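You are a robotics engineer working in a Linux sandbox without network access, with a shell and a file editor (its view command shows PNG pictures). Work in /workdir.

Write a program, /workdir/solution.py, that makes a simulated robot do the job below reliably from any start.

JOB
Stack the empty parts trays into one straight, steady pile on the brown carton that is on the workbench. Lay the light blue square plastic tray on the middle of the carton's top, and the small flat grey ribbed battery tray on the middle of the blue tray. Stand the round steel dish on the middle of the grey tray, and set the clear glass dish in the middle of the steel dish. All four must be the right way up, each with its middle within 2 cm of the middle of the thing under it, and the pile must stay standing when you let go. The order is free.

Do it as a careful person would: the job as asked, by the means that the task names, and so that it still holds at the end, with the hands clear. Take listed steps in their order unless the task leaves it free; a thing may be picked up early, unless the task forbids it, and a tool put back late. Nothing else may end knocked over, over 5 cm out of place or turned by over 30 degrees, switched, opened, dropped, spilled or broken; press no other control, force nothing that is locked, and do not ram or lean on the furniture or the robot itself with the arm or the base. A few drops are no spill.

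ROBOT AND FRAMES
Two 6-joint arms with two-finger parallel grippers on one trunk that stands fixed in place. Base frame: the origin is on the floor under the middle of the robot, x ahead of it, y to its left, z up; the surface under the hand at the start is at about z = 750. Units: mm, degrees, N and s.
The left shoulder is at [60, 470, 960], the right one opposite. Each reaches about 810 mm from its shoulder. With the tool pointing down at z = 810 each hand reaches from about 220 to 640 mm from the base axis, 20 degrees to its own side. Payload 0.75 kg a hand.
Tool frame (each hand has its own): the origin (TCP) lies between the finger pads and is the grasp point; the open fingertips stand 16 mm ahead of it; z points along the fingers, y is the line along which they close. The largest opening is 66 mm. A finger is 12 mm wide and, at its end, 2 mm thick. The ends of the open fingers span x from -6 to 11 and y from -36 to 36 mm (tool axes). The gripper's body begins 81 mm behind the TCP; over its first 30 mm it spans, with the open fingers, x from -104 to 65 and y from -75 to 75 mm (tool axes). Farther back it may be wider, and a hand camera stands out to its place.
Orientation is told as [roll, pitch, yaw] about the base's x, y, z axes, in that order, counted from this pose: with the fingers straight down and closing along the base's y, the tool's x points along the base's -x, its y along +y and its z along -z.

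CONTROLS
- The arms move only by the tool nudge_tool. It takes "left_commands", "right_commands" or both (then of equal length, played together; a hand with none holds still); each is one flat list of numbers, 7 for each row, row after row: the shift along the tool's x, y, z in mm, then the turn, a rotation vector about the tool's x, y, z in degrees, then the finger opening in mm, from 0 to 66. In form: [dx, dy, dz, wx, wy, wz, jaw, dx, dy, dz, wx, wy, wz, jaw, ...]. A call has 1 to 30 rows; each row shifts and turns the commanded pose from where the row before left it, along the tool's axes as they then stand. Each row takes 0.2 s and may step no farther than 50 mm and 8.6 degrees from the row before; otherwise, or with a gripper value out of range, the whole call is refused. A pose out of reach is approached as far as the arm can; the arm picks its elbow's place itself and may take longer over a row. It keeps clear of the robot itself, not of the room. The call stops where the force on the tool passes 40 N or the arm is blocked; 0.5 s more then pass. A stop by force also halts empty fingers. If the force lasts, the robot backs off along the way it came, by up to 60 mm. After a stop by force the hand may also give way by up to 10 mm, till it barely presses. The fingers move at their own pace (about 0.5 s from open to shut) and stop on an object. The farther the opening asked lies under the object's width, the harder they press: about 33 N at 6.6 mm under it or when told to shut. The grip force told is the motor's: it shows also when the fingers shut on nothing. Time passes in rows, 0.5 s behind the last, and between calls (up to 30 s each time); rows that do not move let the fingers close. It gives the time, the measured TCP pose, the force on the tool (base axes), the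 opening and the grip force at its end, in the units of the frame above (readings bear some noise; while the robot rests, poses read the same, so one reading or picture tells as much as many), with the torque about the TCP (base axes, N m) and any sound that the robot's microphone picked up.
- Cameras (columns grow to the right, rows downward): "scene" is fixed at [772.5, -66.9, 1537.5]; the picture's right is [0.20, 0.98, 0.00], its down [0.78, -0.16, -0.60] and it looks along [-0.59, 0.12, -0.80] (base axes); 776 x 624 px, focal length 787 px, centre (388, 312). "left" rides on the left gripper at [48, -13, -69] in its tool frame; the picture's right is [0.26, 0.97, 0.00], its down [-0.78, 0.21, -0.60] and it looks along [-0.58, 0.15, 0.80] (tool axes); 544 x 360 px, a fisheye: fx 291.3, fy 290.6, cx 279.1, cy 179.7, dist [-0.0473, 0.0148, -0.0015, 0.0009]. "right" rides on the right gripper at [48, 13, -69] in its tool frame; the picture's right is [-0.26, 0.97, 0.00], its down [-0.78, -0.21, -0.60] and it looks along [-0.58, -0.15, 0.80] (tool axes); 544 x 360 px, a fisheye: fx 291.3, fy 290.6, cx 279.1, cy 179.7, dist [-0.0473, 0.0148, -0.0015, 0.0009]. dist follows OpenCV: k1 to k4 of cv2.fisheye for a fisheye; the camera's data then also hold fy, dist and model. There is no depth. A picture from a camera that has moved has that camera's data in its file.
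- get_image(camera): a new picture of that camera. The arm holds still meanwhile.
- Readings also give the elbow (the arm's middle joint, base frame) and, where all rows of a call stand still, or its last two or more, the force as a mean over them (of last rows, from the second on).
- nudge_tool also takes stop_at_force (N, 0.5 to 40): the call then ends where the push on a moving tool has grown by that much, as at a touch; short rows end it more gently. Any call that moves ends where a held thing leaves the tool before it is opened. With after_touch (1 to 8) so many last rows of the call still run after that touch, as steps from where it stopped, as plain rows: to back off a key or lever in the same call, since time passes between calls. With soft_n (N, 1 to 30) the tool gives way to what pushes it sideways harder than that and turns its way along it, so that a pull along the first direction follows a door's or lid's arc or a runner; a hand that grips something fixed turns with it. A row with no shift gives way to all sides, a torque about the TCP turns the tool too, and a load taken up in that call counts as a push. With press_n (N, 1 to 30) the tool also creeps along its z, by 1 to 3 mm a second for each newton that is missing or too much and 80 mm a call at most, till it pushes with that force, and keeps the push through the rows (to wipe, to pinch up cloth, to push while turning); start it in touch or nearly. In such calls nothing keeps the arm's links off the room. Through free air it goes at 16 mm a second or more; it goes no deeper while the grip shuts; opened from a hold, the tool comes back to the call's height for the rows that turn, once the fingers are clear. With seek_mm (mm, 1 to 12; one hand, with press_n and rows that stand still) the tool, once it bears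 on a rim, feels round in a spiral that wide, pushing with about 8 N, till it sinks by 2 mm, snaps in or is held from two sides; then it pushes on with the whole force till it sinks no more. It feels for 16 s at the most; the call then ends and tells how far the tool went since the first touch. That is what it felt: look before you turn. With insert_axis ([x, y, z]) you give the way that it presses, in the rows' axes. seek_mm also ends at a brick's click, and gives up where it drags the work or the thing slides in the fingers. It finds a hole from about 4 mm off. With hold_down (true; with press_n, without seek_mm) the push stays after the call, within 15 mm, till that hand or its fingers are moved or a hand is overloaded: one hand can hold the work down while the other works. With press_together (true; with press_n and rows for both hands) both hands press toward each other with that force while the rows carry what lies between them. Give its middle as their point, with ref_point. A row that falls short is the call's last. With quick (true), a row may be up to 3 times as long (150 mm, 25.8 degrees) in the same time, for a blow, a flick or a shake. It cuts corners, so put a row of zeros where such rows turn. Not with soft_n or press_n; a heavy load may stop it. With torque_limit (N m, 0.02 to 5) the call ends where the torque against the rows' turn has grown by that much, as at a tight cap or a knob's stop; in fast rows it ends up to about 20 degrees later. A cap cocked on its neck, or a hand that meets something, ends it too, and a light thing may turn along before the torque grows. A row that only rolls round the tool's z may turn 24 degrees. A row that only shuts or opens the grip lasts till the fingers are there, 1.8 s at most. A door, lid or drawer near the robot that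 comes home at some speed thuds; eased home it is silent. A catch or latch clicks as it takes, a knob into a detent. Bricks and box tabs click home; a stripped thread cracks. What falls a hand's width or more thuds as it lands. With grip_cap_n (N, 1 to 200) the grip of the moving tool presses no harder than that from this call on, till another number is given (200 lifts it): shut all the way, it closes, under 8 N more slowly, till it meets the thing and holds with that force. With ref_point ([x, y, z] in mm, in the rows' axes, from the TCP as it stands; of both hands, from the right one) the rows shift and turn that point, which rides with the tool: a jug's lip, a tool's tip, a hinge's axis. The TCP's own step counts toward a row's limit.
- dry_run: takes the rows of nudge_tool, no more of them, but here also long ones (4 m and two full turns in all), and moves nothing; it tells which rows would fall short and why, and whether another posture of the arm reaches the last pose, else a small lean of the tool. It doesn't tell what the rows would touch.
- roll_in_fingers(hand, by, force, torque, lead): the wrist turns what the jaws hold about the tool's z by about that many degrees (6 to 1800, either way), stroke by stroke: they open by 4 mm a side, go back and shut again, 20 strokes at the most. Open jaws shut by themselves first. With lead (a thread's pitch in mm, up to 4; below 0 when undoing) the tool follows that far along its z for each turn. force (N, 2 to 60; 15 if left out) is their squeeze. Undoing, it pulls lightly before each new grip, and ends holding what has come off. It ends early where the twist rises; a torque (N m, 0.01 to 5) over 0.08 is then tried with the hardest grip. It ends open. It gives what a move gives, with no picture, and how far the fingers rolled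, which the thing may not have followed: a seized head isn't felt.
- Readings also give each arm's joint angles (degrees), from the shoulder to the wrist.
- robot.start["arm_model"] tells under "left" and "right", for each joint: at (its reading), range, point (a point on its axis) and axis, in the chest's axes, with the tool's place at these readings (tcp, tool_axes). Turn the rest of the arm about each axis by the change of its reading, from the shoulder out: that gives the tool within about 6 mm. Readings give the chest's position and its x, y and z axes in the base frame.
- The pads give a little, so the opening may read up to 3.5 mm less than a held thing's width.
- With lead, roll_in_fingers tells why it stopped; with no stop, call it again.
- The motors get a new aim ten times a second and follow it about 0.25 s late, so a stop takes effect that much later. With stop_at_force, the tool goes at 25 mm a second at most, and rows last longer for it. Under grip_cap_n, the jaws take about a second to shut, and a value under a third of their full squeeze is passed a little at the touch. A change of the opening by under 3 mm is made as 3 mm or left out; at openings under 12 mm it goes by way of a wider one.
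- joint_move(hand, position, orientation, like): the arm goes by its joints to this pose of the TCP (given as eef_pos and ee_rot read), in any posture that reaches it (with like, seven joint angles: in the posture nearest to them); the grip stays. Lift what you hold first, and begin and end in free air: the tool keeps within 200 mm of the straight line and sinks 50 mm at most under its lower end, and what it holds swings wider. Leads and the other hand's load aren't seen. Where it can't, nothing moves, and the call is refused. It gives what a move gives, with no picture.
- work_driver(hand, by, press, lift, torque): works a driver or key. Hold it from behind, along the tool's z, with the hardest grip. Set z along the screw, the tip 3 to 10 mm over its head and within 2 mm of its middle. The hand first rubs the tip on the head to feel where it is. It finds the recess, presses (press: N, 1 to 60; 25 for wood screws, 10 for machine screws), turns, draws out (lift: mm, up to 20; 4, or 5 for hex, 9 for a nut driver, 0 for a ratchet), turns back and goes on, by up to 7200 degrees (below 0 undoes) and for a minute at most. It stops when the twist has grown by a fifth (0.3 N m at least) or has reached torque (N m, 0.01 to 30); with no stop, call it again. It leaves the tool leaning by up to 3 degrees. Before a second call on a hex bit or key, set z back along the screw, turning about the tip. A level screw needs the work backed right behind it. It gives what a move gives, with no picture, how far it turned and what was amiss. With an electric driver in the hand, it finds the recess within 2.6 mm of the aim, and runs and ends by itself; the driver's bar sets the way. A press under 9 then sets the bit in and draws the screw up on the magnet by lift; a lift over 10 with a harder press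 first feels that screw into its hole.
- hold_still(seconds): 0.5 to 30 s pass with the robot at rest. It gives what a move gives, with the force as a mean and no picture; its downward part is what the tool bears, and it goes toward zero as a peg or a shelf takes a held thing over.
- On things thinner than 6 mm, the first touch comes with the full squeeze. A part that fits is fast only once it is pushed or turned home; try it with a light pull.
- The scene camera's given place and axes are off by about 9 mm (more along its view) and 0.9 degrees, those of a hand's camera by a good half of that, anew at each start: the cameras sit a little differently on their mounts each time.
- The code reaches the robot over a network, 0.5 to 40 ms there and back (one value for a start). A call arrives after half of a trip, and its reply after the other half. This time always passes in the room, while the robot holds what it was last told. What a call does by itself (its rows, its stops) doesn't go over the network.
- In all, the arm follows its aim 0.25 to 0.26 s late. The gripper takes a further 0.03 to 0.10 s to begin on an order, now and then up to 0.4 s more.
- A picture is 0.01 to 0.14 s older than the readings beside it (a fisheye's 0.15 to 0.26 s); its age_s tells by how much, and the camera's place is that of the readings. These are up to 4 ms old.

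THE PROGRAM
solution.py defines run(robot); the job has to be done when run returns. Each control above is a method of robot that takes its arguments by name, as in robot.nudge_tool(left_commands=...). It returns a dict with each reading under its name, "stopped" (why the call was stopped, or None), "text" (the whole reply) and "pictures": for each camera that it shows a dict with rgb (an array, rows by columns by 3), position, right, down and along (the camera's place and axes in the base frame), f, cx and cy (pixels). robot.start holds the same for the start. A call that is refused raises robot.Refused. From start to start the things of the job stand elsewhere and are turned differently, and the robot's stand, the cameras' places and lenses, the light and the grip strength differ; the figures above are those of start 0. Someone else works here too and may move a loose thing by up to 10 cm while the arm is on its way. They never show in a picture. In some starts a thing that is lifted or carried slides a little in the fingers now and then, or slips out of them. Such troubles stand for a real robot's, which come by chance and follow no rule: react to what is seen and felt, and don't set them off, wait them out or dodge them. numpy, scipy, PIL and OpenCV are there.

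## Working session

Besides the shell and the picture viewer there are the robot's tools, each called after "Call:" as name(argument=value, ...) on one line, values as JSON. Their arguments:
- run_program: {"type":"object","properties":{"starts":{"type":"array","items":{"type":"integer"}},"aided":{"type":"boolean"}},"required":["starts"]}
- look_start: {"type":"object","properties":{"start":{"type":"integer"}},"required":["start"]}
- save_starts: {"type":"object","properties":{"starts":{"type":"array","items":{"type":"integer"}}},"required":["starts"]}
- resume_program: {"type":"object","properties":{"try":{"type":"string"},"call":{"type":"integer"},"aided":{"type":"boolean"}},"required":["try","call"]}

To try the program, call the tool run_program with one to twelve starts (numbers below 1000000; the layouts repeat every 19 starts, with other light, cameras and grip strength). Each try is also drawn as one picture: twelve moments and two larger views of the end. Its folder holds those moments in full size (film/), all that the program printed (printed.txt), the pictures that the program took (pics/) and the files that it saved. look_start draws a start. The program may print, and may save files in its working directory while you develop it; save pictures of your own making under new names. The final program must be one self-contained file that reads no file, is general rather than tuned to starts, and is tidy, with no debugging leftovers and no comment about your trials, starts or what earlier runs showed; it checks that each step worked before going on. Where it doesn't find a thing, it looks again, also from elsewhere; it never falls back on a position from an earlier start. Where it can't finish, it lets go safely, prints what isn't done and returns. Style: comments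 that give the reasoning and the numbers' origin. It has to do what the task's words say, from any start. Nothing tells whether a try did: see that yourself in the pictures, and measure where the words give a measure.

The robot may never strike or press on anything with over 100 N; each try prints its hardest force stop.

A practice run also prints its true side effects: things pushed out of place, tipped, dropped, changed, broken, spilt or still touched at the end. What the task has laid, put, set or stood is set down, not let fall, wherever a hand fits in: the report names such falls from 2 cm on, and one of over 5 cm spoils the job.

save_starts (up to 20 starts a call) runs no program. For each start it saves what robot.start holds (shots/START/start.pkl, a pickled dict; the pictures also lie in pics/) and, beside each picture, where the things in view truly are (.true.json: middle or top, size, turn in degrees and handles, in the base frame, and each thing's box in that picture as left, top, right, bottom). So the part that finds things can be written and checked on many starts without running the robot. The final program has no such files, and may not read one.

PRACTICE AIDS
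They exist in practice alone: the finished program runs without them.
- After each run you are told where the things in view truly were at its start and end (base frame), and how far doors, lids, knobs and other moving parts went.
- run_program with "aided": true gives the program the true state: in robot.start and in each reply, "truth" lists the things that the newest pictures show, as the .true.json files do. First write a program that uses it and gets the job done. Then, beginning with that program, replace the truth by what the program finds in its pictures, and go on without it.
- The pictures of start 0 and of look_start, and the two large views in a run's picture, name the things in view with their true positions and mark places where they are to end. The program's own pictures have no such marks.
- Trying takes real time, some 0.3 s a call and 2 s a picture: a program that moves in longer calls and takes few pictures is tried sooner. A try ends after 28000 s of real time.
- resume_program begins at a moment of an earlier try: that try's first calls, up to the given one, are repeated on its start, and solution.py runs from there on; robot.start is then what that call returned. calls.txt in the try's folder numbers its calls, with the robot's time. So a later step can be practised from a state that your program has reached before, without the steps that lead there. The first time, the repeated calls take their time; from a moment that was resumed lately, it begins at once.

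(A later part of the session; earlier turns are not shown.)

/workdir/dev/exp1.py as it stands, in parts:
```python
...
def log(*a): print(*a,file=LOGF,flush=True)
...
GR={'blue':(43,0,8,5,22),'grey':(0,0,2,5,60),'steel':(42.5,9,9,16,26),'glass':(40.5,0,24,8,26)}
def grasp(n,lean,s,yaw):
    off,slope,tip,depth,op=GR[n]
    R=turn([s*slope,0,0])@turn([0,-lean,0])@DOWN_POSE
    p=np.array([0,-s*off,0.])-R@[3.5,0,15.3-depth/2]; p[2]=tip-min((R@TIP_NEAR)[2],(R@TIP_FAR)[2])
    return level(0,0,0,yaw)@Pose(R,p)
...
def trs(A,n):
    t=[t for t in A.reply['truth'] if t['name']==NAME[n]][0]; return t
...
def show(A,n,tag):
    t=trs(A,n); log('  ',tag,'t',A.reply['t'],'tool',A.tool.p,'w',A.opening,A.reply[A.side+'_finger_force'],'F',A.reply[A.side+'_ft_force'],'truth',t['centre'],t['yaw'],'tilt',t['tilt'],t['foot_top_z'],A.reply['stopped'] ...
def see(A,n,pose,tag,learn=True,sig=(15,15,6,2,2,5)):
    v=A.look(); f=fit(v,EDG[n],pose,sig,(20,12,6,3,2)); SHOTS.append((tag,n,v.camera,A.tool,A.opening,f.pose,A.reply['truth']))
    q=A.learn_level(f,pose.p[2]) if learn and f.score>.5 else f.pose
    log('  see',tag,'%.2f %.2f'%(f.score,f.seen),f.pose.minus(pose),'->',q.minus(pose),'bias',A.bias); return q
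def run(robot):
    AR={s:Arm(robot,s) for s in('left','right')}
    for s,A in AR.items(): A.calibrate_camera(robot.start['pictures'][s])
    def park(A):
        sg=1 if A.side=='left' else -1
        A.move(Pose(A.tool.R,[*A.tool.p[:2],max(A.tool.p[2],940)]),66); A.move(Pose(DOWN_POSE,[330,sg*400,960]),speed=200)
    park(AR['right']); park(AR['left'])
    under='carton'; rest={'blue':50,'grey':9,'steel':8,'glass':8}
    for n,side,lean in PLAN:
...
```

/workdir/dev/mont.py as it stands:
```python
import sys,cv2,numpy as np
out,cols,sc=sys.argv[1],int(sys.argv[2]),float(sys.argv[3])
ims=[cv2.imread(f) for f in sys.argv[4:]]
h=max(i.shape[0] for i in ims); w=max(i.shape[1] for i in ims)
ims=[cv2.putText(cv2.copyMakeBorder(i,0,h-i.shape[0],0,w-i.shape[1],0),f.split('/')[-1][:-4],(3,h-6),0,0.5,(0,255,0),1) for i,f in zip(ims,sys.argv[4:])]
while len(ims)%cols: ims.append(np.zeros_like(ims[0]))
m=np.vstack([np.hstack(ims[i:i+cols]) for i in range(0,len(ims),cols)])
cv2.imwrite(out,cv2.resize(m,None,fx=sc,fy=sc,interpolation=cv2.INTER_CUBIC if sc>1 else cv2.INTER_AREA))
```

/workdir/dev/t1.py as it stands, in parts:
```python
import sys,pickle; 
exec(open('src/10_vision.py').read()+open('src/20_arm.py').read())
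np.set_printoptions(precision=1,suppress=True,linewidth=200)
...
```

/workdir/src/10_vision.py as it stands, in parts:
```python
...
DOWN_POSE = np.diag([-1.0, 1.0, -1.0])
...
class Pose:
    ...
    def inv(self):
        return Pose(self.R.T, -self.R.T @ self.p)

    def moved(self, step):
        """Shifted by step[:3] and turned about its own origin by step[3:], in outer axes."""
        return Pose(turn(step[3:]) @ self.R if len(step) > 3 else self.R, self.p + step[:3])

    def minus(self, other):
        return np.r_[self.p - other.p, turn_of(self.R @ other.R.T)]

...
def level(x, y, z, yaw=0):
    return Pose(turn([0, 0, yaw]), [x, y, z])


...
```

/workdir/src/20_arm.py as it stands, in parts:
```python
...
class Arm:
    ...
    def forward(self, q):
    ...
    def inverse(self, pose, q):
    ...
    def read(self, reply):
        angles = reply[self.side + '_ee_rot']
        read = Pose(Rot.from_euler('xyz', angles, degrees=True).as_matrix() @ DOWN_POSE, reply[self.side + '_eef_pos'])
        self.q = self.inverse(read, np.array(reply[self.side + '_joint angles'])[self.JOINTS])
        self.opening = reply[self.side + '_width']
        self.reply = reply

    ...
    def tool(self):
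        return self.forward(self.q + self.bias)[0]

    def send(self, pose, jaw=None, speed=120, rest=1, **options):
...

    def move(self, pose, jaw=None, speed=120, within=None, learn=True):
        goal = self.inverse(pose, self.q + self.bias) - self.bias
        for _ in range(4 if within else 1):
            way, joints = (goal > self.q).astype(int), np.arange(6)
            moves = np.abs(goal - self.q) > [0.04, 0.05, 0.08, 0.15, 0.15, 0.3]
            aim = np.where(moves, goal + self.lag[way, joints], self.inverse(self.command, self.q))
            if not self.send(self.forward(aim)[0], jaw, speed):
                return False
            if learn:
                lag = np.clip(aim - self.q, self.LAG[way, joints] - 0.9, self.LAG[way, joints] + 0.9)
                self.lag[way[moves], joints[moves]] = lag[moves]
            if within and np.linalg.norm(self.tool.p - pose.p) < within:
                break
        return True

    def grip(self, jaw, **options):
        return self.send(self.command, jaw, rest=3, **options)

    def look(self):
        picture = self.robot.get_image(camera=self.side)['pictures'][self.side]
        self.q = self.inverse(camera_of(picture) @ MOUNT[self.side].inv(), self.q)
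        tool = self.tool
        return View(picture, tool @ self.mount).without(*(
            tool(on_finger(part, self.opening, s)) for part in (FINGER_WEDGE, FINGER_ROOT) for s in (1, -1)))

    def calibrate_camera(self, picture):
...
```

```bash
cd /workdir; python3 - <<'EOF'
s=open('src/20_arm.py').read()
a=s.index("    def move(self, pose"); b=s.index("    def grip(self")
s=s[:a]+'''    def move(self, pose, jaw=None, speed=120, within=None, learn=True):
        goal = self.inverse(pose, self.q + self.bias) - self.bias
        aim, joints, way = self.inverse(self.command, self.q), np.arange(6), np.full(6, -1)
        for _ in range(4 if within else 1):
            start, error, before = self.q, goal - self.q, way
            way = (error > 0).astype(int)
            fresh = np.where(way == before, aim + error, goal + self.lag[way, joints])
            aim = np.where(np.abs(error) > [0.04, 0.05, 0.08, 0.15, 0.15, 0.3], fresh, aim)
            if not self.send(self.forward(aim)[0], jaw, speed):
                return False
            if learn:
                lag = np.clip(aim - self.q, self.LAG[way, joints] - 0.9, self.LAG[way, joints] + 0.9)
                self.lag[way, joints] += 0.5 * (lag - self.lag[way, joints]) * (np.abs(self.q - start) > 0.8)
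            if within and np.linalg.norm(self.tool.p - pose.p) < within:
                break
        return True

'''+s[b:]
open('src/20_arm.py','w').write(s)
e=open('dev/exp1.py').read()
open('dev/expc.py','w').write(e[:e.index('def run(robot)')])
EOF
cat > dev/exp3.py <<'EOF'
def run(robot):
    AR={s:Arm(robot,s) for s in('left','right')}
    for s,A in AR.items(): A.calibrate_camera(robot.start['pictures'][s])
    def park(A):
        sg=1 if A.side=='left' else -1
        A.move(Pose(A.tool.R,[*A.tool.p[:2],max(A.tool.p[2],940)]),66); A.move(Pose(DOWN_POSE,[330,sg*400,960]),speed=200)
    park(AR['left'])
    A=AR['right']; s=-1
    def pick(n,lean,gy,first):
        t=trs(A,n); P=level(*t['centre'][:2],750,0); G=grasp(n,lean,s,gy)
        if first:
            A.move(Pose(G.R,(P@G).p*[1,1,0]+[0,0,940]),66)
            A.move(Pose(G.R,P.p-G.R[:,2]*110)); q=see(A,n,P,'far',n!='glass'); P=level(*q.p[:2],P.p[2],q.yaw)
        A.move((P@G).moved([0,0,12+GR[n][3]]),GR[n][4],within=1.5); q=see(A,n,P,'near',n!='glass'); P=level(*q.p,0)
        A.move((P@G).moved([0,0,3+GR[n][3]]),speed=40,within=1)
        A.move((P@G),speed=30,learn=False); log('  err',A.tool.minus(P@G))
        A.grip(0); show(A,n,'shut'); T=A.tool
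        A.move(A.tool.moved([0,0,30]),speed=40); show(A,n,'up'); log('  rise',A.tool.p-T.p)
        return T,P
    for i,(gr,lean) in enumerate([((42.5,18,9,16,26),5),((43,18,16,9,26),5),((43.5,10,18,7,26),5),((42.5,18,10,15,26),30),((43,14,13,12,26),30)]):
        GR['steel']=gr; log('steel',gr,lean)
        T,P=pick('steel',lean,20,i==0); A.look()
        A.move(T.moved([0,0,-1]),speed=30,learn=False); A.grip(20); A.move(A.tool.moved([0,0,35]),speed=40); show(A,'steel','left')
    A.move(A.tool.moved([0,0,120]))
    for i,off in enumerate([0,2.5,4,6]):
        log('glass',off)
        if i==0: T,P=pick('glass',20,40,True); A.move(A.tool.moved([0,0,50])); hold=A.tool.inv()@level(*trs(A,'glass')['centre'][:2],trs(A,'glass')['centre'][2]-16,0); Rt=A.tool.R
        else: A.grip(0); show(A,'glass','shut'); A.move(A.tool.moved([0,0,35]),speed=40); show(A,'glass','up')
        U=np.array(trs(A,'steel')['centre'])+[off,0,0]
        for h in ([60] if i==0 else [])+[12,5,2]:
            g=np.array(trs(A,'glass')['centre']); A.move(Pose(Rt,A.tool.p+[*(U-g)[:2],775+16+h-g[2]]),speed=60,within=1); 
            if h==12: A.look()
        show(A,'glass','over'); log('   steel',trs(A,'steel')['centre']); T=A.tool
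        for h in (6,12,18,24):
            A.move(T.moved([0,0,-h]),speed=30,learn=False); show(A,'glass','down %d'%h); log('   steel',trs(A,'steel')['centre'],trs(A,'steel')['tilt'],'err',A.tool.minus(T.moved([0,0,-h])))
            if A.tool.p[2]-T.p[2]+h>4: break
        A.look(); A.move(A.tool,learn=False); A.grip(16); show(A,'glass','open'); log('   steel',trs(A,'steel')['centre'],trs(A,'steel')['tilt']); A.look()
EOF
cat src/10_vision.py src/20_arm.py dev/expc.py dev/exp3.py > solution.py; python3 - <<'EOF'
import json
for s in range(19):
    T={t['name']:t for t in json.load(open(f'/workdir/shots/{s}/pics/000_scene.true.json'))['things']}
    print(s,*['%s %s %d'%(k[:5],T[k]['centre'][:2],T[k]['yaw']) if k in T else k+' -' for k in ('sensor board carton','board holder','battery tray','steel parts dish','glass dish')])
EOF
```

```text
0 senso [420.0, 50.0] 180 board [400.0, 270.0] 180 batte [298.0, -72.0] 180 steel [381.0, -229.0] 95 glass [296.0, 124.0] 165
1 senso [435.0, 67.0] 92 board [400.0, 320.0] 180 batte [287.0, -80.0] 180 steel [431.0, -207.0] 91 glass [260.0, 85.0] 139
2 senso [520.0, 0.0] 180 board [500.0, 220.0] 180 batte [501.0, -142.0] 180 steel [332.0, -191.0] -171 glass [394.0, -8.0] 38
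3 senso [523.0, 53.0] 139 board [550.0, 270.0] -180 batte [527.0, -216.0] -180 steel [407.0, -294.0] -4 glass [403.0, 245.0] -119
4 senso [370.0, 130.0] -102 board [400.0, 370.0] 180 batte [269.0, -7.0] 180 steel [251.0, -191.0] -163 glass [306.0, 264.0] -14
5 senso [510.0, 65.0] 5 board [500.0, 220.0] -180 batte [526.0, -162.0] -180 steel [439.0, -372.0] -169 glass [330.0, 103.0] -79
6 senso [416.0, 77.0] -131 board [500.0, 320.0] 180 batte [514.0, -69.0] 180 steel [424.0, -283.0] -79 glass [378.0, 317.0] -110
7 senso [424.0, 33.0] 2 board [450.0, 320.0] -180 batte [477.0, -158.0] -180 steel [301.0, -91.0] -86 glass [323.0, 282.0] -69
8 senso [456.0, 128.0] -74 board [450.0, 370.0] 180 batte [471.0, -127.0] 180 steel [285.0, -42.0] 119 glass [297.0, 282.0] 79
9 senso [420.0, 152.0] 95 board [500.0, 320.0] 180 batte [366.0, -44.0] 180 steel [454.0, -284.0] 76 glass [371.0, 310.0] 154
10 senso [457.0, 86.0] -10 board [450.0, 270.0] 180 batte [367.0, -72.0] 180 steel [361.0, -351.0] -173 glass [289.0, 277.0] -24
11 senso [297.0, 49.0] -85 board [400.0, 270.0] 180 batte [409.0, -235.0] 180 steel [305.0, -267.0] -76 glass [283.0, 185.0] -99
12 senso [332.0, 79.0] -89 board [400.0, 270.0] 180 batte [283.0, -163.0] 180 steel [333.0, -339.0] -108 glass [286.0, 246.0] -4
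13 senso [467.0, 5.0] -165 board [500.0, 220.0] 180 batte [455.0, -153.0] 180 steel [342.0, -262.0] 90 glass [321.0, 139.0] 36
14 senso [436.0, 83.0] 176 board [450.0, 270.0] 180 batte [361.0, -81.0] 180 steel [459.0, -323.0] 33 glass [301.0, 45.0] 87
15 senso [459.0, 101.0] 4 board [450.0, 270.0] 180 batte [437.0, -40.0] 180 steel [458.0, -314.0] -177 glass [307.0, 183.0] -128
16 senso [446.0, 24.0] 105 board [450.0, 270.0] 180 batte [446.0, -147.0] 180 steel [417.0, -275.0] 124 glass [293.0, 109.0] -81
17 senso [486.0, 39.0] 89 board [450.0, 270.0] 180 batte [399.0, -99.0] 180 steel [328.0, -250.0] 170 glass [371.0, 163.0] -160
18 senso [444.0, 76.0] 89 board [500.0, 320.0] 180 batte [412.0, -94.0] 180 steel [448.0, -278.0] -87 glass [374.0, 256.0] -60
```

Call:
run_program(starts=[2], aided=true)

```text
start 2: the program ran to its end; ended at 257 s after 186 calls; force stops 0; side effects: none; picture: runs/007_start2/film.png
truly, at the start (base frame, mm): board holder middle [500.0, 220.0, 797.0], turned 180.0 degrees; sensor board carton middle [520.0, 0.0, 775.0], turned 180.0 degrees; battery tray middle [501.0, -142.0, 754.0], turned 180.0 degrees; steel parts dish middle [332.0, -191.0, 763.0], turned -171.0 degrees; glass dish middle [394.0, -8.0, 766.0], turned 38.0 degrees; solder wire dispenser middle [586.0, -178.0, 758.0], turned 2.0 degrees; sensor board middle [670.0, -180.0, 756.0], turned -96.0 degrees; controller board middle [670.0, -50.0, 758.0], turned -83.0 degrees; soldering iron cord middle [671.0, -388.0, 757.0]; fume extractor switch middle [803.0, -213.0, 883.0], turned to -12.0 degrees (shut -12.0, open 12.0); soldering iron middle [777.0, -290.0, 794.0], turned -90.0 degrees
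truly, at the end (base frame, mm): board holder middle [500.0, 220.0, 797.0], turned 180.0 degrees; sensor board carton middle [520.0, 0.0, 775.0], turned 180.0 degrees; battery tray middle [501.0, -142.0, 754.0], turned 180.0 degrees; steel parts dish middle [340.0, -177.0, 763.0], turned -165.0 degrees; glass dish middle [337.0, -54.0, 766.0], turned 45.0 degrees; wire reel middle [500.0, 220.0, 770.0], turned 180.0 degrees; red test probe middle [381.0, -930.0, 756.0], turned -87.0 degrees; black test probe middle [409.0, -917.0, 756.0], turned -85.0 degrees; needle post seven middle [380.0, -1104.0, 787.0], turned to 0.0 degrees (shut 0.0, open 25.0); circuit board middle [435.0, -1017.0, 777.0], turned 177.0 degrees; blue hook-up wire middle [463.0, -934.0, 777.0]; needle post six middle [394.0, -1105.0, 787.0], turned to 0.0 degrees (shut 0.0, open 25.0); red hook-up wire middle [467.0, -937.0, 780.0]; black hook-up wire middle [469.0, -937.0, 777.0]; probe needle seven middle [367.0, -1141.0, 789.0], slid to 0.0 (shut 0.0, open 12.0); needle post five middle [408.0, -1106.0, 787.0], turned to 0.0 degrees (shut 0.0, open 25.0)
truly, parts that move: fume extractor switch turns from -12 (shut) to 12 (open) degrees: -12 at the start, -12 to -12 on the way, -12 at the end; ribbon cable turns from 0 (shut) to 80 (open) degrees: -0 at the start, -0 to -0 on the way, -0 at the end; ribbon cable turns from 0 (shut) to 80 (open) degrees: -0 at the start, -0 to -0 on the way, -0 at the end; ribbon cable turns from 0 (shut) to 80 (open) degrees: 0 at the start, 0 to 0 on the way, 0 at the end; needle post seven turns from 0 (shut) to 25 (open) degrees: 0 at the start, 0 to 0 on the way, 0 at the end; needle post six turns from 0 (shut) to 25 (open) degrees: 0 at the start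, 0 to 0 on the way, 0 at the end; needle post five turns from 0 (shut) to 25 (open) degrees: 0 at the start, 0 to 0 on the way, 0 at the end; probe needle seven slides from 0 (shut) to 12 (open) mm: 0 at the start, 0 to 0 on the way, 0 at the end
```

```bash
cd /workdir; cat runs/007_start2/log.txt | grep -v "  see" | cut -c1-190
```

```text
steel (42.5, 18, 9, 16, 26) 5
  err [ 1.1  1.2  0.2  0.2 -0.  -0. ]
   shut t 19.2 tool [ 320.7 -140.2  775. ] w 1.0 32.8 F [1.2, 3.6, 9.5] truth [333.0, -189.0, 763.0] -168.0 tilt 2 [749.0, 778.0] None
   up t 21.4 tool [ 320.1 -140.   806.7] w 0.7 32.7 F [1.4, 2.0, -9.1] truth [333.0, -188.0, 793.0] -167.0 tilt 1 [779.0, 807.0] None
  rise [-0.6  0.2 31.7]
   left t 27.6 tool [ 324.  -136.9  811. ] w 19.7 0.0 F [-0.9, -1.7, -9.0] truth [335.0, -185.0, 763.0] -168.0 tilt 0 [750.0, 775.0] None
steel (43, 18, 16, 9, 26) 5
  err [ 0.1 -0.4 -1.9 -0.3 -0.1 -0.1]
   shut t 39.3 tool [ 321.6 -134.5  779.6] w 0.7 32.4 F [-1.6, 2.4, 6.6] truth [336.0, -184.0, 763.0] -167.0 tilt 1 [750.0, 776.0] None
   up t 41.4 tool [ 324.  -133.4  810. ] w 0.7 32.9 F [-0.3, -1.4, -8.6] truth [337.0, -182.0, 792.0] -168.0 tilt 0 [779.0, 805.0] None
  rise [ 2.4  1.2 30.4]
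   left t 47.8 tool [ 320.7 -135.   811.9] w 19.7 0.0 F [-1.7, -2.0, -9.2] truth [337.0, -184.0, 763.0] -167.0 tilt 0 [750.0, 775.0] None
steel (43.5, 10, 18, 7, 26) 5
  err [ 0.8  0.  -0.1  0.  -0.   0. ]
   shut t 57.1 tool [ 323.6 -134.9  783.9] w 1.4 33.0 F [-0.4, -0.5, 8.4] truth [337.0, -184.0, 763.0] -167.0 tilt 0 [750.0, 776.0] None
   up t 59.0 tool [ 323.1 -136.3  812.4] w 0.6 33.3 F [1.2, 0.0, -9.4] truth [335.0, -182.0, 784.0] -166.0 tilt 9 [764.0, 803.0] None
  rise [-0.6 -1.3 28.5]
   left t 65.3 tool [ 323.5 -134.1  816. ] w 20.2 0.0 F [-0.5, -2.7, -8.8] truth [338.0, -178.0, 763.0] -166.0 tilt 0 [750.0, 775.0] None
steel (42.5, 18, 10, 15, 26) 30
  err [ 1.1 -0.9  1.4 -0.1  0.   0.1]
   shut t 76.0 tool [ 316.4 -133.8  777.9] w 1.0 33.2 F [-1.7, -1.9, 4.6] truth [339.0, -179.0, 763.0] -164.0 tilt 1 [749.0, 776.0] None
   up t 78.0 tool [ 317.4 -132.7  807.2] w 1.0 32.8 F [4.2, 9.0, -10.4] truth [340.0, -177.0, 792.0] -164.0 tilt 1 [779.0, 805.0] None
  rise [ 1.   1.  29.4]
   left t 84.2 tool [ 316.  -133.2  814. ] w 19.9 0.2 F [3.1, 3.6, -9.2] truth [339.0, -179.0, 763.0] -164.0 tilt 0 [750.0, 775.0] None
steel (43, 14, 13, 12, 26) 30
  err [ 0.8  0.5  0.5  0.2 -0.2 -0.1]
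   shut t 95.3 tool [ 314.9 -135.6  779.7] w 1.4 33.1 F [-2.1, -3.3, 7.7] truth [339.0, -179.0, 763.0] -164.0 tilt 0 [750.0, 775.0] None
   up t 97.2 tool [ 314.2 -135.   808.2] w 1.3 33.5 F [1.7, 3.8, -9.9] truth [338.0, -178.0, 788.0] -164.0 tilt 4 [772.0, 803.0] None
  rise [-0.7  0.6 28.5]
   left t 103.3 tool [ 316.5 -136.6  814.6] w 20.4 0.0 F [2.2, 1.4, -9.1] truth [340.0, -177.0, 763.0] -165.0 tilt 0 [750.0, 775.0] None
glass 0
  err [ 0.9  1.5  1.8  0.3 -0.1 -0. ]
   shut t 119.3 tool [348.8   1.2 793.8] w 0.0 25.7 F [-3.9, -8.7, 5.1] truth [337.0, -54.0, 766.0] 45.0 tilt 0 [750.0, 782.0] None
   up t 121.5 tool [349.4   0.9 821.3] w 0.0 26.1 F [-1.0, -1.6, -9.0] truth [337.0, -54.0, 766.0] 45.0 tilt 0 [750.0, 782.0] None
  rise [ 0.6 -0.2 27.4]
   over t 147.1 tool [ 361.8 -491.1 1046. ] w 0.0 26.0 F [-9.6, 1.6, -8.0] truth [337.0, -54.0, 766.0] 45.0 tilt 0 [750.0, 782.0] None
   steel [340.0, -177.0, 763.0]
   down 6 t 148.2 tool [ 358.9 -490.5 1039. ] w 0.0 26.0 F [2.1, -0.9, 7.2] truth [337.0, -54.0, 766.0] 45.0 tilt 0 [750.0, 782.0] None
   steel [340.0, -177.0, 763.0] 0 err [-2.9  0.6 -1.1 -0.   0.6  0.6]
   down 12 t 149.1 tool [ 359.3 -488.5 1032.8] w 0.0 25.9 F [-2.3, 0.1, 2.5] truth [337.0, -54.0, 766.0] 45.0 tilt 0 [750.0, 782.0] None
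   steel [340.0, -177.0, 763.0] 0 err [-2.5  2.6 -1.2  0.5  0.4  0.2]
   down 18 t 150.3 tool [ 359.5 -491.  1029.3] w 0.0 25.8 F [0.4, -0.2, 8.1] truth [337.0, -54.0, 766.0] 45.0 tilt 0 [750.0, 782.0] None
   steel [340.0, -177.0, 763.0] 0 err [-2.3  0.1  1.3  0.7  0.2 -0.6]
   down 24 t 151.4 tool [ 359.5 -490.  1022.6] w 0.0 25.4 F [0.2, 0.7, 7.2] truth [337.0, -54.0, 766.0] 45.0 tilt 0 [750.0, 782.0] None
   steel [340.0, -177.0, 763.0] 0 err [-2.3  1.2  0.6  1.   0.2  0. ]
   open t 153.9 tool [ 359.7 -490.2 1021.1] w 16.0 0.1 F [1.3, -0.8, 6.7] truth [337.0, -54.0, 766.0] 45.0 tilt 0 [750.0, 782.0] None
   steel [340.0, -177.0, 763.0] 0
glass 2.5
   shut t 155.5 tool [ 359.3 -490.3 1020.6] w 0.0 26.3 F [-5.1, 0.2, -2.1] truth [337.0, -54.0, 766.0] 45.0 tilt 0 [750.0, 782.0] None
   up t 157.5 tool [ 355.5 -486.7 1057.3] w 0.0 26.1 F [1.5, 0.7, -9.6] truth [337.0, -54.0, 766.0] 45.0 tilt 0 [750.0, 782.0] None
   over t 182.6 tool [ 110.9 -634.1  868.5] w 0.0 27.0 F [4.0, -9.3, 0.6] truth [337.0, -54.0, 766.0] 45.0 tilt 0 [750.0, 782.0] None
   steel [340.0, -177.0, 763.0]
   down 6 t 185.5 tool [ 153.9 -658.9  901.9] w 0.0 26.1 F [-3.4, 8.0, -3.7] truth [337.0, -54.0, 766.0] 45.0 tilt 0 [750.0, 782.0] None
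   steel [340.0, -177.0, 763.0] 0 err [ 43.  -24.8  39.4   6.8  -3.4   3.5]
   open t 188.1 tool [ 154.1 -659.4  902.3] w 16.0 0.1 F [-0.9, 4.0, -2.6] truth [337.0, -54.0, 766.0] 45.0 tilt 0 [750.0, 782.0] None
   steel [340.0, -177.0, 763.0] 0
glass 4
   shut t 189.7 tool [ 153.9 -659.6  902.4] w 0.0 25.7 F [-1.7, 5.1, -2.1] truth [337.0, -54.0, 766.0] 45.0 tilt 0 [750.0, 782.0] None
   up t 193.2 tool [ 198.7 -693.5  991.3] w 0.0 25.8 F [-2.7, 9.5, -6.9] truth [337.0, -54.0, 766.0] 45.0 tilt 0 [750.0, 782.0] None
   over t 218.6 tool [ 199.  -905.3 1002.9] w 0.0 25.8 F [-0.7, -1.0, 4.5] truth [337.0, -54.0, 766.0] 45.0 tilt 0 [750.0, 782.0] None
   steel [340.0, -177.0, 763.0]
   down 6 t 220.8 tool [ 191.4 -870.3  987.4] w 0.0 26.1 F [0.1, -3.1, 1.6] truth [337.0, -54.0, 766.0] 45.0 tilt 0 [750.0, 782.0] None
   steel [340.0, -177.0, 763.0] 0 err [-7.6 35.  -9.5 10.1  1.7  2. ]
   down 12 t 221.8 tool [ 192.5 -872.   986.9] w 0.0 25.8 F [-1.6, 7.2, -1.6] truth [337.0, -54.0, 766.0] 45.0 tilt 0 [750.0, 782.0] None
   steel [340.0, -177.0, 763.0] 0 err [-6.5 33.3 -4.   9.6  1.6  1.9]
   down 18 t 222.9 tool [ 200.4 -871.1  984.6] w 0.0 25.8 F [0.7, -10.0, 5.8] truth [337.0, -54.0, 766.0] 45.0 tilt 0 [750.0, 782.0] None
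   steel [340.0, -177.0, 763.0] 0 err [ 1.5 34.2 -0.3  9.1  1.5  3. ]
   down 24 t 224.3 tool [ 211.9 -866.6  979.7] w 0.0 25.9 F [1.2, -9.4, 3.8] truth [337.0, -54.0, 766.0] 45.0 tilt 0 [750.0, 782.0] None
   steel [340.0, -177.0, 763.0] 0 err [13.  38.7  0.8 10.1 -2.   2.5]
   open t 226.8 tool [ 212.2 -866.6  977.5] w 16.0 0.1 F [1.6, -11.7, 3.8] truth [337.0, -54.0, 766.0] 45.0 tilt 0 [750.0, 782.0] None
   steel [340.0, -177.0, 763.0] 0
glass 6
   shut t 228.4 tool [ 212.8 -866.4  977.5] w 0.0 26.0 F [-0.5, 5.0, -2.3] truth [337.0, -54.0, 766.0] 45.0 tilt 0 [750.0, 782.0] None
   up t 231.1 tool [ 214.3 -837.1 1034. ] w 0.0 25.7 F [1.8, -3.5, -6.7] truth [337.0, -54.0, 766.0] 45.0 tilt 0 [750.0, 782.0] None
   over t 252.9 tool [ 205.6 -946.7 1040.6] w 0.0 25.8 F [3.5, -22.3, 5.7] truth [337.0, -54.0, 766.0] 45.0 tilt 0 [750.0, 782.0] None
   steel [340.0, -177.0, 763.0]
   down 6 t 254.9 tool [ 201.  -916.3 1038.7] w 0.0 25.9 F [2.8, -15.0, 2.0] truth [337.0, -54.0, 766.0] 45.0 tilt 0 [750.0, 782.0] None
   steel [340.0, -177.0, 763.0] 0 err [-4.6 30.4  4.1  8.7  1.1  1.5]
   open t 257.4 tool [ 200.2 -915.1 1039.1] w 16.0 0.0 F [0.5, -2.3, -3.6] truth [337.0, -54.0, 766.0] 45.0 tilt 0 [750.0, 782.0] None
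   steel [340.0, -177.0, 763.0] 0
```

```bash
cd /workdir; python3 - <<'EOF'
s=open('dev/exp3.py').read()
s=s.replace("A.move(Pose(G.R,P.p-G.R[:,2]*110)); q=see","A.move(Pose(G.R,P.p-G.R[:,2]*110)); P=level(*trs(A,n)['centre'][:2],750,0); A.move(Pose(G.R,P.p-G.R[:,2]*110)); P=level(*trs(A,n)['centre'][:2],750,0); q=see")
a=s.index("    for i,(gr,lean)"); b=s.index("    for i,off in")
s=s[:a]+s[b:]
s=s.replace("        U=np.array(trs","        if A.opening<.5: return\n        U=np.array(trs").replace("[0,2.5,4,6]","[0,2.5,-3,4,-5]").replace("(6,12,18,24)","(6,12,18,24,29)")
open('dev/exp3.py','w').write(s)
EOF
cat src/10_vision.py src/20_arm.py dev/expc.py dev/exp3.py > solution.py
```

```text
(no output)
```

Call:
run_program(starts=[2], aided=true)

```text
start 2: the program ran to its end; ended at 116 s after 108 calls; force stops 0; side effects: dish is still touched; parts dish is still touched; picture: runs/008_start2/film.png
truly, at the start (base frame, mm): board holder middle [500.0, 220.0, 797.0], turned 180.0 degrees; sensor board carton middle [520.0, 0.0, 775.0], turned 180.0 degrees; battery tray middle [501.0, -142.0, 754.0], turned 180.0 degrees; steel parts dish middle [332.0, -191.0, 763.0], turned -171.0 degrees; glass dish middle [394.0, -8.0, 766.0], turned 38.0 degrees; solder wire dispenser middle [586.0, -178.0, 758.0], turned 2.0 degrees; sensor board middle [670.0, -180.0, 756.0], turned -96.0 degrees; controller board middle [670.0, -50.0, 758.0], turned -83.0 degrees; soldering iron cord middle [671.0, -388.0, 757.0]; fume extractor switch middle [803.0, -213.0, 883.0], turned to -12.0 degrees (shut -12.0, open 12.0); soldering iron middle [777.0, -290.0, 794.0], turned -90.0 degrees
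truly, at the end (base frame, mm): board holder middle [500.0, 220.0, 797.0], turned 180.0 degrees; sensor board carton middle [520.0, 0.0, 775.0], turned 180.0 degrees; battery tray middle [501.0, -142.0, 754.0], turned 180.0 degrees; steel parts dish middle [325.0, -191.0, 764.0], turned -175.0 degrees; glass dish middle [325.0, -190.0, 783.0], turned 32.0 degrees; solder wire dispenser middle [586.0, -178.0, 758.0], turned 2.0 degrees; wire reel middle [500.0, 220.0, 770.0], turned 180.0 degrees; sensor board middle [670.0, -180.0, 756.0], turned -96.0 degrees; controller board middle [670.0, -50.0, 758.0], turned -83.0 degrees; magnifying glass middle [670.0, 450.0, 759.0], turned -160.0 degrees; soldering iron cord middle [671.0, -388.0, 757.0]
truly, parts that move: fume extractor switch turns from -12 (shut) to 12 (open) degrees: -12 at the start, -12 to -12 on the way, -12 at the end
```

```bash
cd /workdir; cat runs/008_start2/log.txt | sed 's/None//; s/tool \[[^]]*\]//' | cut -c1-170
```

```text
glass 0
  see far 0.73 1.00 [-4.3  6.3  2.7  1.  -2.1 -0. ] -> [-4.3  6.3  2.7  1.  -2.1 -0. ] bias [0. 0. 0. 0. 0. 0.]
  see near 0.78 0.77 [ 4.2 -0.3  3.5  0.2 -2.   0. ] -> [ 4.2 -0.3  3.5  0.2 -2.   0. ] bias [0. 0. 0. 0. 0. 0.]
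  err [ 1.6 -0.4 -0.3  0.1  0.1  0. ]
   shut t 19.3  w 3.4 32.8 F [-0.8, -1.7, 5.4] truth [394.0, -9.0, 766.0] 38.0 tilt 0 [750.0, 782.0] 
   up t 21.5  w 3.0 33.0 F [1.5, -0.1, -9.1] truth [393.0, -10.0, 787.0] 38.0 tilt 5 [767.0, 807.0] 
  rise [-0.1 -2.2 24.9]
   over t 38.9  w 3.0 32.7 F [0.7, 2.2, 3.6] truth [333.0, -189.0, 793.0] 38.0 tilt 6 [772.0, 814.0] 
   steel [332.0, -191.0, 763.0]
   down 6 t 40.0  w 3.0 32.6 F [1.3, 3.4, 5.8] truth [333.0, -191.0, 787.0] 38.0 tilt 6 [765.0, 808.0] 
   steel [332.0, -191.0, 763.0] 0 err [-0.5 -1.4 -0.3 -0.1 -0.1  0.1]
   down 12 t 41.2  w 3.0 32.5 F [-7.0, -10.9, 5.1] truth [334.0, -188.0, 783.0] 37.0 tilt 6 [761.0, 804.0] 
   steel [333.0, -190.0, 765.0] 5 err [ 1.3  1.   1.5  0.1 -0.1  0.1]
   down 18 t 42.5  w 3.0 33.0 F [1.1, 5.3, 10.2] truth [334.0, -189.0, 781.0] 37.0 tilt 3 [762.0, 800.0] 
   steel [334.0, -190.0, 764.0] 3 err [ 0.3  0.8  3.6  0.4 -0.5  0.3]
   down 24 t 43.7  w 3.2 32.7 F [-3.6, -0.3, 16.7] truth [335.0, -188.0, 782.0] 37.0 tilt 4 [762.0, 802.0] 
   steel [335.0, -189.0, 765.0] 5 err [ 2.2  3.1  8.5  1.  -1.   0.3]
   open t 46.0  w 16.2 0.1 F [-1.0, -0.6, 4.5] truth [335.0, -190.0, 780.0] 38.0 tilt 7 [759.0, 801.0] 
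   steel [335.0, -191.0, 763.0] 0
glass 2.5
   shut t 47.6  w 3.0 32.9 F [-2.8, -2.8, 4.6] truth [334.0, -190.0, 780.0] 38.0 tilt 6 [759.0, 801.0] 
   up t 49.7  w 3.0 32.8 F [-0.9, -1.1, -11.1] truth [335.0, -188.0, 817.0] 38.0 tilt 6 [796.0, 838.0] 
   over t 60.1  w 3.0 33.0 F [-6.5, -10.1, 0.9] truth [337.0, -194.0, 794.0] 37.0 tilt 6 [773.0, 815.0] 
   steel [333.0, -194.0, 763.0]
   down 6 t 61.3  w 3.0 32.6 F [1.9, 2.4, 6.5] truth [337.0, -194.0, 789.0] 37.0 tilt 6 [768.0, 810.0] 
   steel [334.0, -194.0, 764.0] 2 err [ 0.5 -0.1  0.5 -0.2 -0.  -0.2]
   down 12 t 62.4  w 3.0 32.8 F [-0.6, 1.2, 7.0] truth [338.0, -194.0, 784.0] 37.0 tilt 6 [763.0, 805.0] 
   steel [335.0, -194.0, 766.0] 7 err [ 1.  -0.7  1.1 -0.1 -0.1  0.1]
   down 18 t 63.6  w 3.2 32.8 F [-0.4, 0.8, 11.7] truth [337.0, -192.0, 783.0] 36.0 tilt 3 [764.0, 801.0] 
   steel [335.0, -193.0, 765.0] 5 err [ 0.3  1.5  4.1  0.2 -0.5  0.1]
   open t 66.1  w 16.2 0.1 F [-0.5, 2.4, 5.6] truth [334.0, -194.0, 781.0] 37.0 tilt 2 [763.0, 799.0] 
   steel [334.0, -194.0, 763.0] 0
glass -3
   shut t 67.7  w 4.0 33.2 F [-0.3, 2.9, 8.9] truth [335.0, -194.0, 780.0] 37.0 tilt 2 [762.0, 798.0] 
   up t 69.8  w 3.4 32.8 F [0.3, -0.3, -9.5] truth [340.0, -190.0, 815.0] 41.0 tilt 5 [795.0, 836.0] 
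   over t 73.1  w 3.4 33.0 F [-6.0, -9.9, 4.7] truth [332.0, -194.0, 793.0] 41.0 tilt 5 [773.0, 813.0] 
   steel [335.0, -195.0, 763.0]
   down 6 t 74.2  w 3.4 32.7 F [1.4, 0.7, 5.5] truth [332.0, -194.0, 788.0] 41.0 tilt 5 [768.0, 808.0] 
   steel [335.0, -195.0, 763.0] 0 err [ 0.3  0.5  0.9 -0.  -0.1 -0.1]
   down 12 t 75.3  w 3.4 32.7 F [0.8, 1.8, 5.6] truth [334.0, -195.0, 782.0] 42.0 tilt 5 [762.0, 802.0] 
   steel [335.0, -195.0, 763.0] 1 err [ 1.6 -0.6  0.7 -0.  -0.3  0.2]
   down 18 t 76.5  w 3.4 32.8 F [-2.1, -2.5, 11.6] truth [335.0, -194.0, 781.0] 42.0 tilt 4 [762.0, 800.0] 
   steel [335.0, -195.0, 763.0] 2 err [ 2.2  0.2  4.7  0.3 -0.3  0.3]
   open t 79.0  w 16.4 0.1 F [0.7, -1.7, 4.9] truth [335.0, -195.0, 780.0] 42.0 tilt 6 [760.0, 801.0] 
   steel [335.0, -195.0, 763.0] 0
glass 4
   shut t 80.6  w 2.6 32.9 F [0.1, -3.4, 6.0] truth [332.0, -195.0, 782.0] 36.0 tilt 3 [763.0, 801.0] 
   up t 82.8  w 2.6 33.1 F [1.7, 0.5, -10.6] truth [332.0, -194.0, 818.0] 36.0 tilt 4 [798.0, 838.0] 
   over t 90.4  w 2.6 32.8 F [2.0, 0.5, -7.8] truth [333.0, -198.0, 793.0] 35.0 tilt 5 [773.0, 814.0] 
   steel [330.0, -198.0, 763.0]
   down 6 t 92.1  w 2.6 32.7 F [0.1, 3.3, 5.4] truth [333.0, -198.0, 787.0] 35.0 tilt 5 [766.0, 808.0] 
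   steel [331.0, -198.0, 763.0] 1 err [-0.1  0.7 -0.8  0.1  0.1 -0.4]
   down 12 t 93.2  w 2.6 33.0 F [-0.4, 1.7, 9.0] truth [334.0, -198.0, 783.0] 35.0 tilt 4 [763.0, 804.0] 
   steel [332.0, -198.0, 765.0] 5 err [ 0.2  0.6  1.  -0.2 -0.4  0.4]
   down 18 t 94.4  w 2.8 33.1 F [-5.7, -4.7, 12.6] truth [332.0, -198.0, 781.0] 34.0 tilt 3 [762.0, 800.0] 
   steel [331.0, -198.0, 763.0] 0 err [-0.8  1.5  3.   0.3  0.1 -0.4]
   down 24 t 95.4  w 3.4 32.9 F [-9.6, -4.2, 22.3] truth [331.0, -196.0, 781.0] 33.0 tilt 3 [762.0, 801.0] 
   steel [331.0, -197.0, 764.0] 3 err [-0.8  2.9  7.3  0.5 -0.1 -0.6]
   open t 98.0  w 16.3 0.2 F [-6.3, -4.2, 17.6] truth [330.0, -192.0, 782.0] 32.0 tilt 5 [761.0, 803.0] 
   steel [330.0, -193.0, 764.0] 4
glass -5
   shut t 99.6  w 3.5 33.2 F [-4.5, -2.1, 17.2] truth [333.0, -195.0, 782.0] 33.0 tilt 4 [761.0, 802.0] 
   up t 101.9  w 2.8 33.4 F [0.2, -1.9, -12.5] truth [336.0, -196.0, 811.0] 35.0 tilt 4 [791.0, 832.0] 
   over t 110.2  w 2.6 32.8 F [-6.5, -8.8, 3.5] truth [330.0, -195.0, 792.0] 35.0 tilt 4 [772.0, 812.0] 
   steel [329.0, -196.0, 774.0]
   down 6 t 111.4  w 2.6 32.8 F [2.1, 3.7, 5.0] truth [330.0, -196.0, 787.0] 35.0 tilt 4 [768.0, 807.0] 
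   steel [329.0, -197.0, 770.0] 3 err [-0.3 -0.4  1.4 -0.1 -0.  -0.1]
   down 12 t 112.3  w 2.6 32.9 F [0.0, 2.4, 6.7] truth [330.0, -196.0, 782.0] 35.0 tilt 4 [762.0, 802.0] 
   steel [329.0, -196.0, 764.0] 3 err [-0.3 -0.2  1.5 -0.1  0.1 -0.1]
   down 18 t 113.5  w 3.0 32.7 F [-2.3, 1.0, 14.2] truth [329.0, -194.0, 781.0] 34.0 tilt 3 [763.0, 800.0] 
   steel [329.0, -195.0, 764.0] 2 err [ 0.1  1.6  4.9  0.5 -0.2 -0.2]
   open t 116.0  w 16.0 0.0 F [-1.2, 2.1, 12.0] truth [325.0, -190.0, 783.0] 32.0 tilt 5 [761.0, 804.0] 
   steel [325.0, -191.0, 764.0] 4
```

```bash
cd /workdir; ls runs/008_start2/pics | grep png | tr '\n' ' '; python3 dev/mont.py pics/m.png 3 1 $(ls runs/008_start2/pics/*right.png | sed -n '2,7p')
```

```text
000_left.png 000_right.png 000_scene.png 007_right.png 011_right.png 027_right.png 043_right.png 046_right.png 052_right.png 066_right.png 069_right.png 074_right.png 081_right.png 085_right.png 093_right.png 103_right.png 106_right.png 115_right.png 124_right.png 127_right.png 
```

View /workdir/pics/m.png

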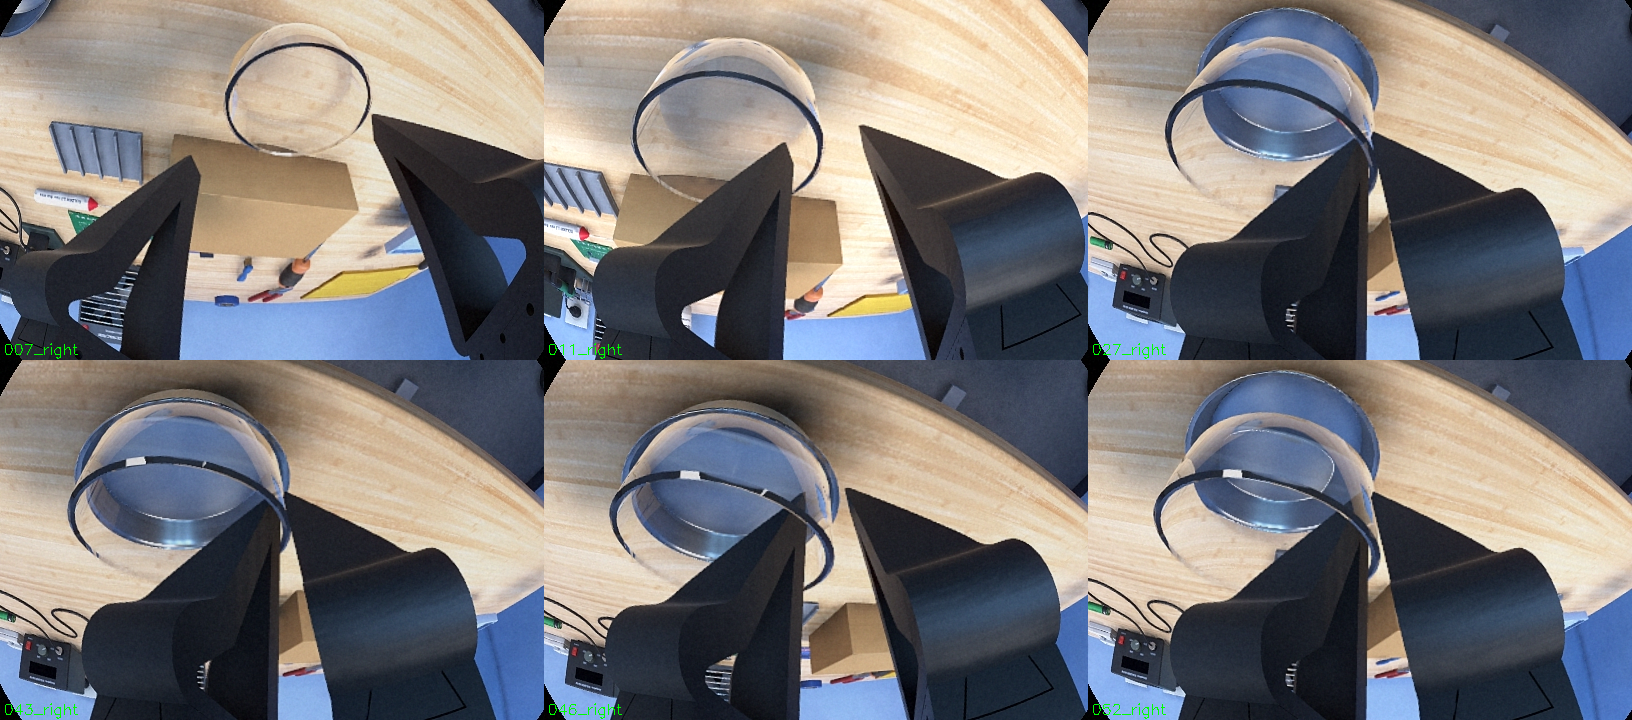

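Call:
save_starts(starts=[19,20,21,22,23,24,25,26,27,28,29,30,31,32,33,34,35,36,37,38])

```text
shots/19: start.pkl, pics/000_scene.true.json, pics/000_right.true.json, pics/000_left.true.json
shots/20: start.pkl, pics/000_scene.true.json, pics/000_right.true.json, pics/000_left.true.json
shots/21: start.pkl, pics/000_scene.true.json, pics/000_right.true.json, pics/000_left.true.json
shots/22: start.pkl, pics/000_scene.true.json, pics/000_right.true.json, pics/000_left.true.json
shots/23: start.pkl, pics/000_scene.true.json, pics/000_right.true.json, pics/000_left.true.json
shots/24: start.pkl, pics/000_scene.true.json, pics/000_right.true.json, pics/000_left.true.json
shots/25: start.pkl, pics/000_scene.true.json, pics/000_right.true.json, pics/000_left.true.json
shots/26: start.pkl, pics/000_scene.true.json, pics/000_right.true.json, pics/000_left.true.json
shots/27: start.pkl, pics/000_scene.true.json, pics/000_right.true.json, pics/000_left.true.json
shots/28: start.pkl, pics/000_scene.true.json, pics/000_right.true.json, pics/000_left.true.json
shots/29: start.pkl, pics/000_scene.true.json, pics/000_right.true.json, pics/000_left.true.json
shots/30: start.pkl, pics/000_scene.true.json, pics/000_right.true.json, pics/000_left.true.json
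shots/31: start.pkl, pics/000_scene.true.json, pics/000_right.true.json, pics/000_left.true.json
shots/32: start.pkl, pics/000_scene.true.json, pics/000_right.true.json, pics/000_left.true.json
shots/33: start.pkl, pics/000_scene.true.json, pics/000_right.true.json, pics/000_left.true.json
shots/34: start.pkl, pics/000_scene.true.json, pics/000_right.true.json, pics/000_left.true.json
shots/35: start.pkl, pics/000_scene.true.json, pics/000_right.true.json, pics/000_left.true.json
shots/36: start.pkl, pics/000_scene.true.json, pics/000_right.true.json, pics/000_left.true.json
shots/37: start.pkl, pics/000_scene.true.json, pics/000_right.true.json, pics/000_left.true.json
shots/38: start.pkl, pics/000_scene.true.json, pics/000_right.true.json, pics/000_left.true.json
```

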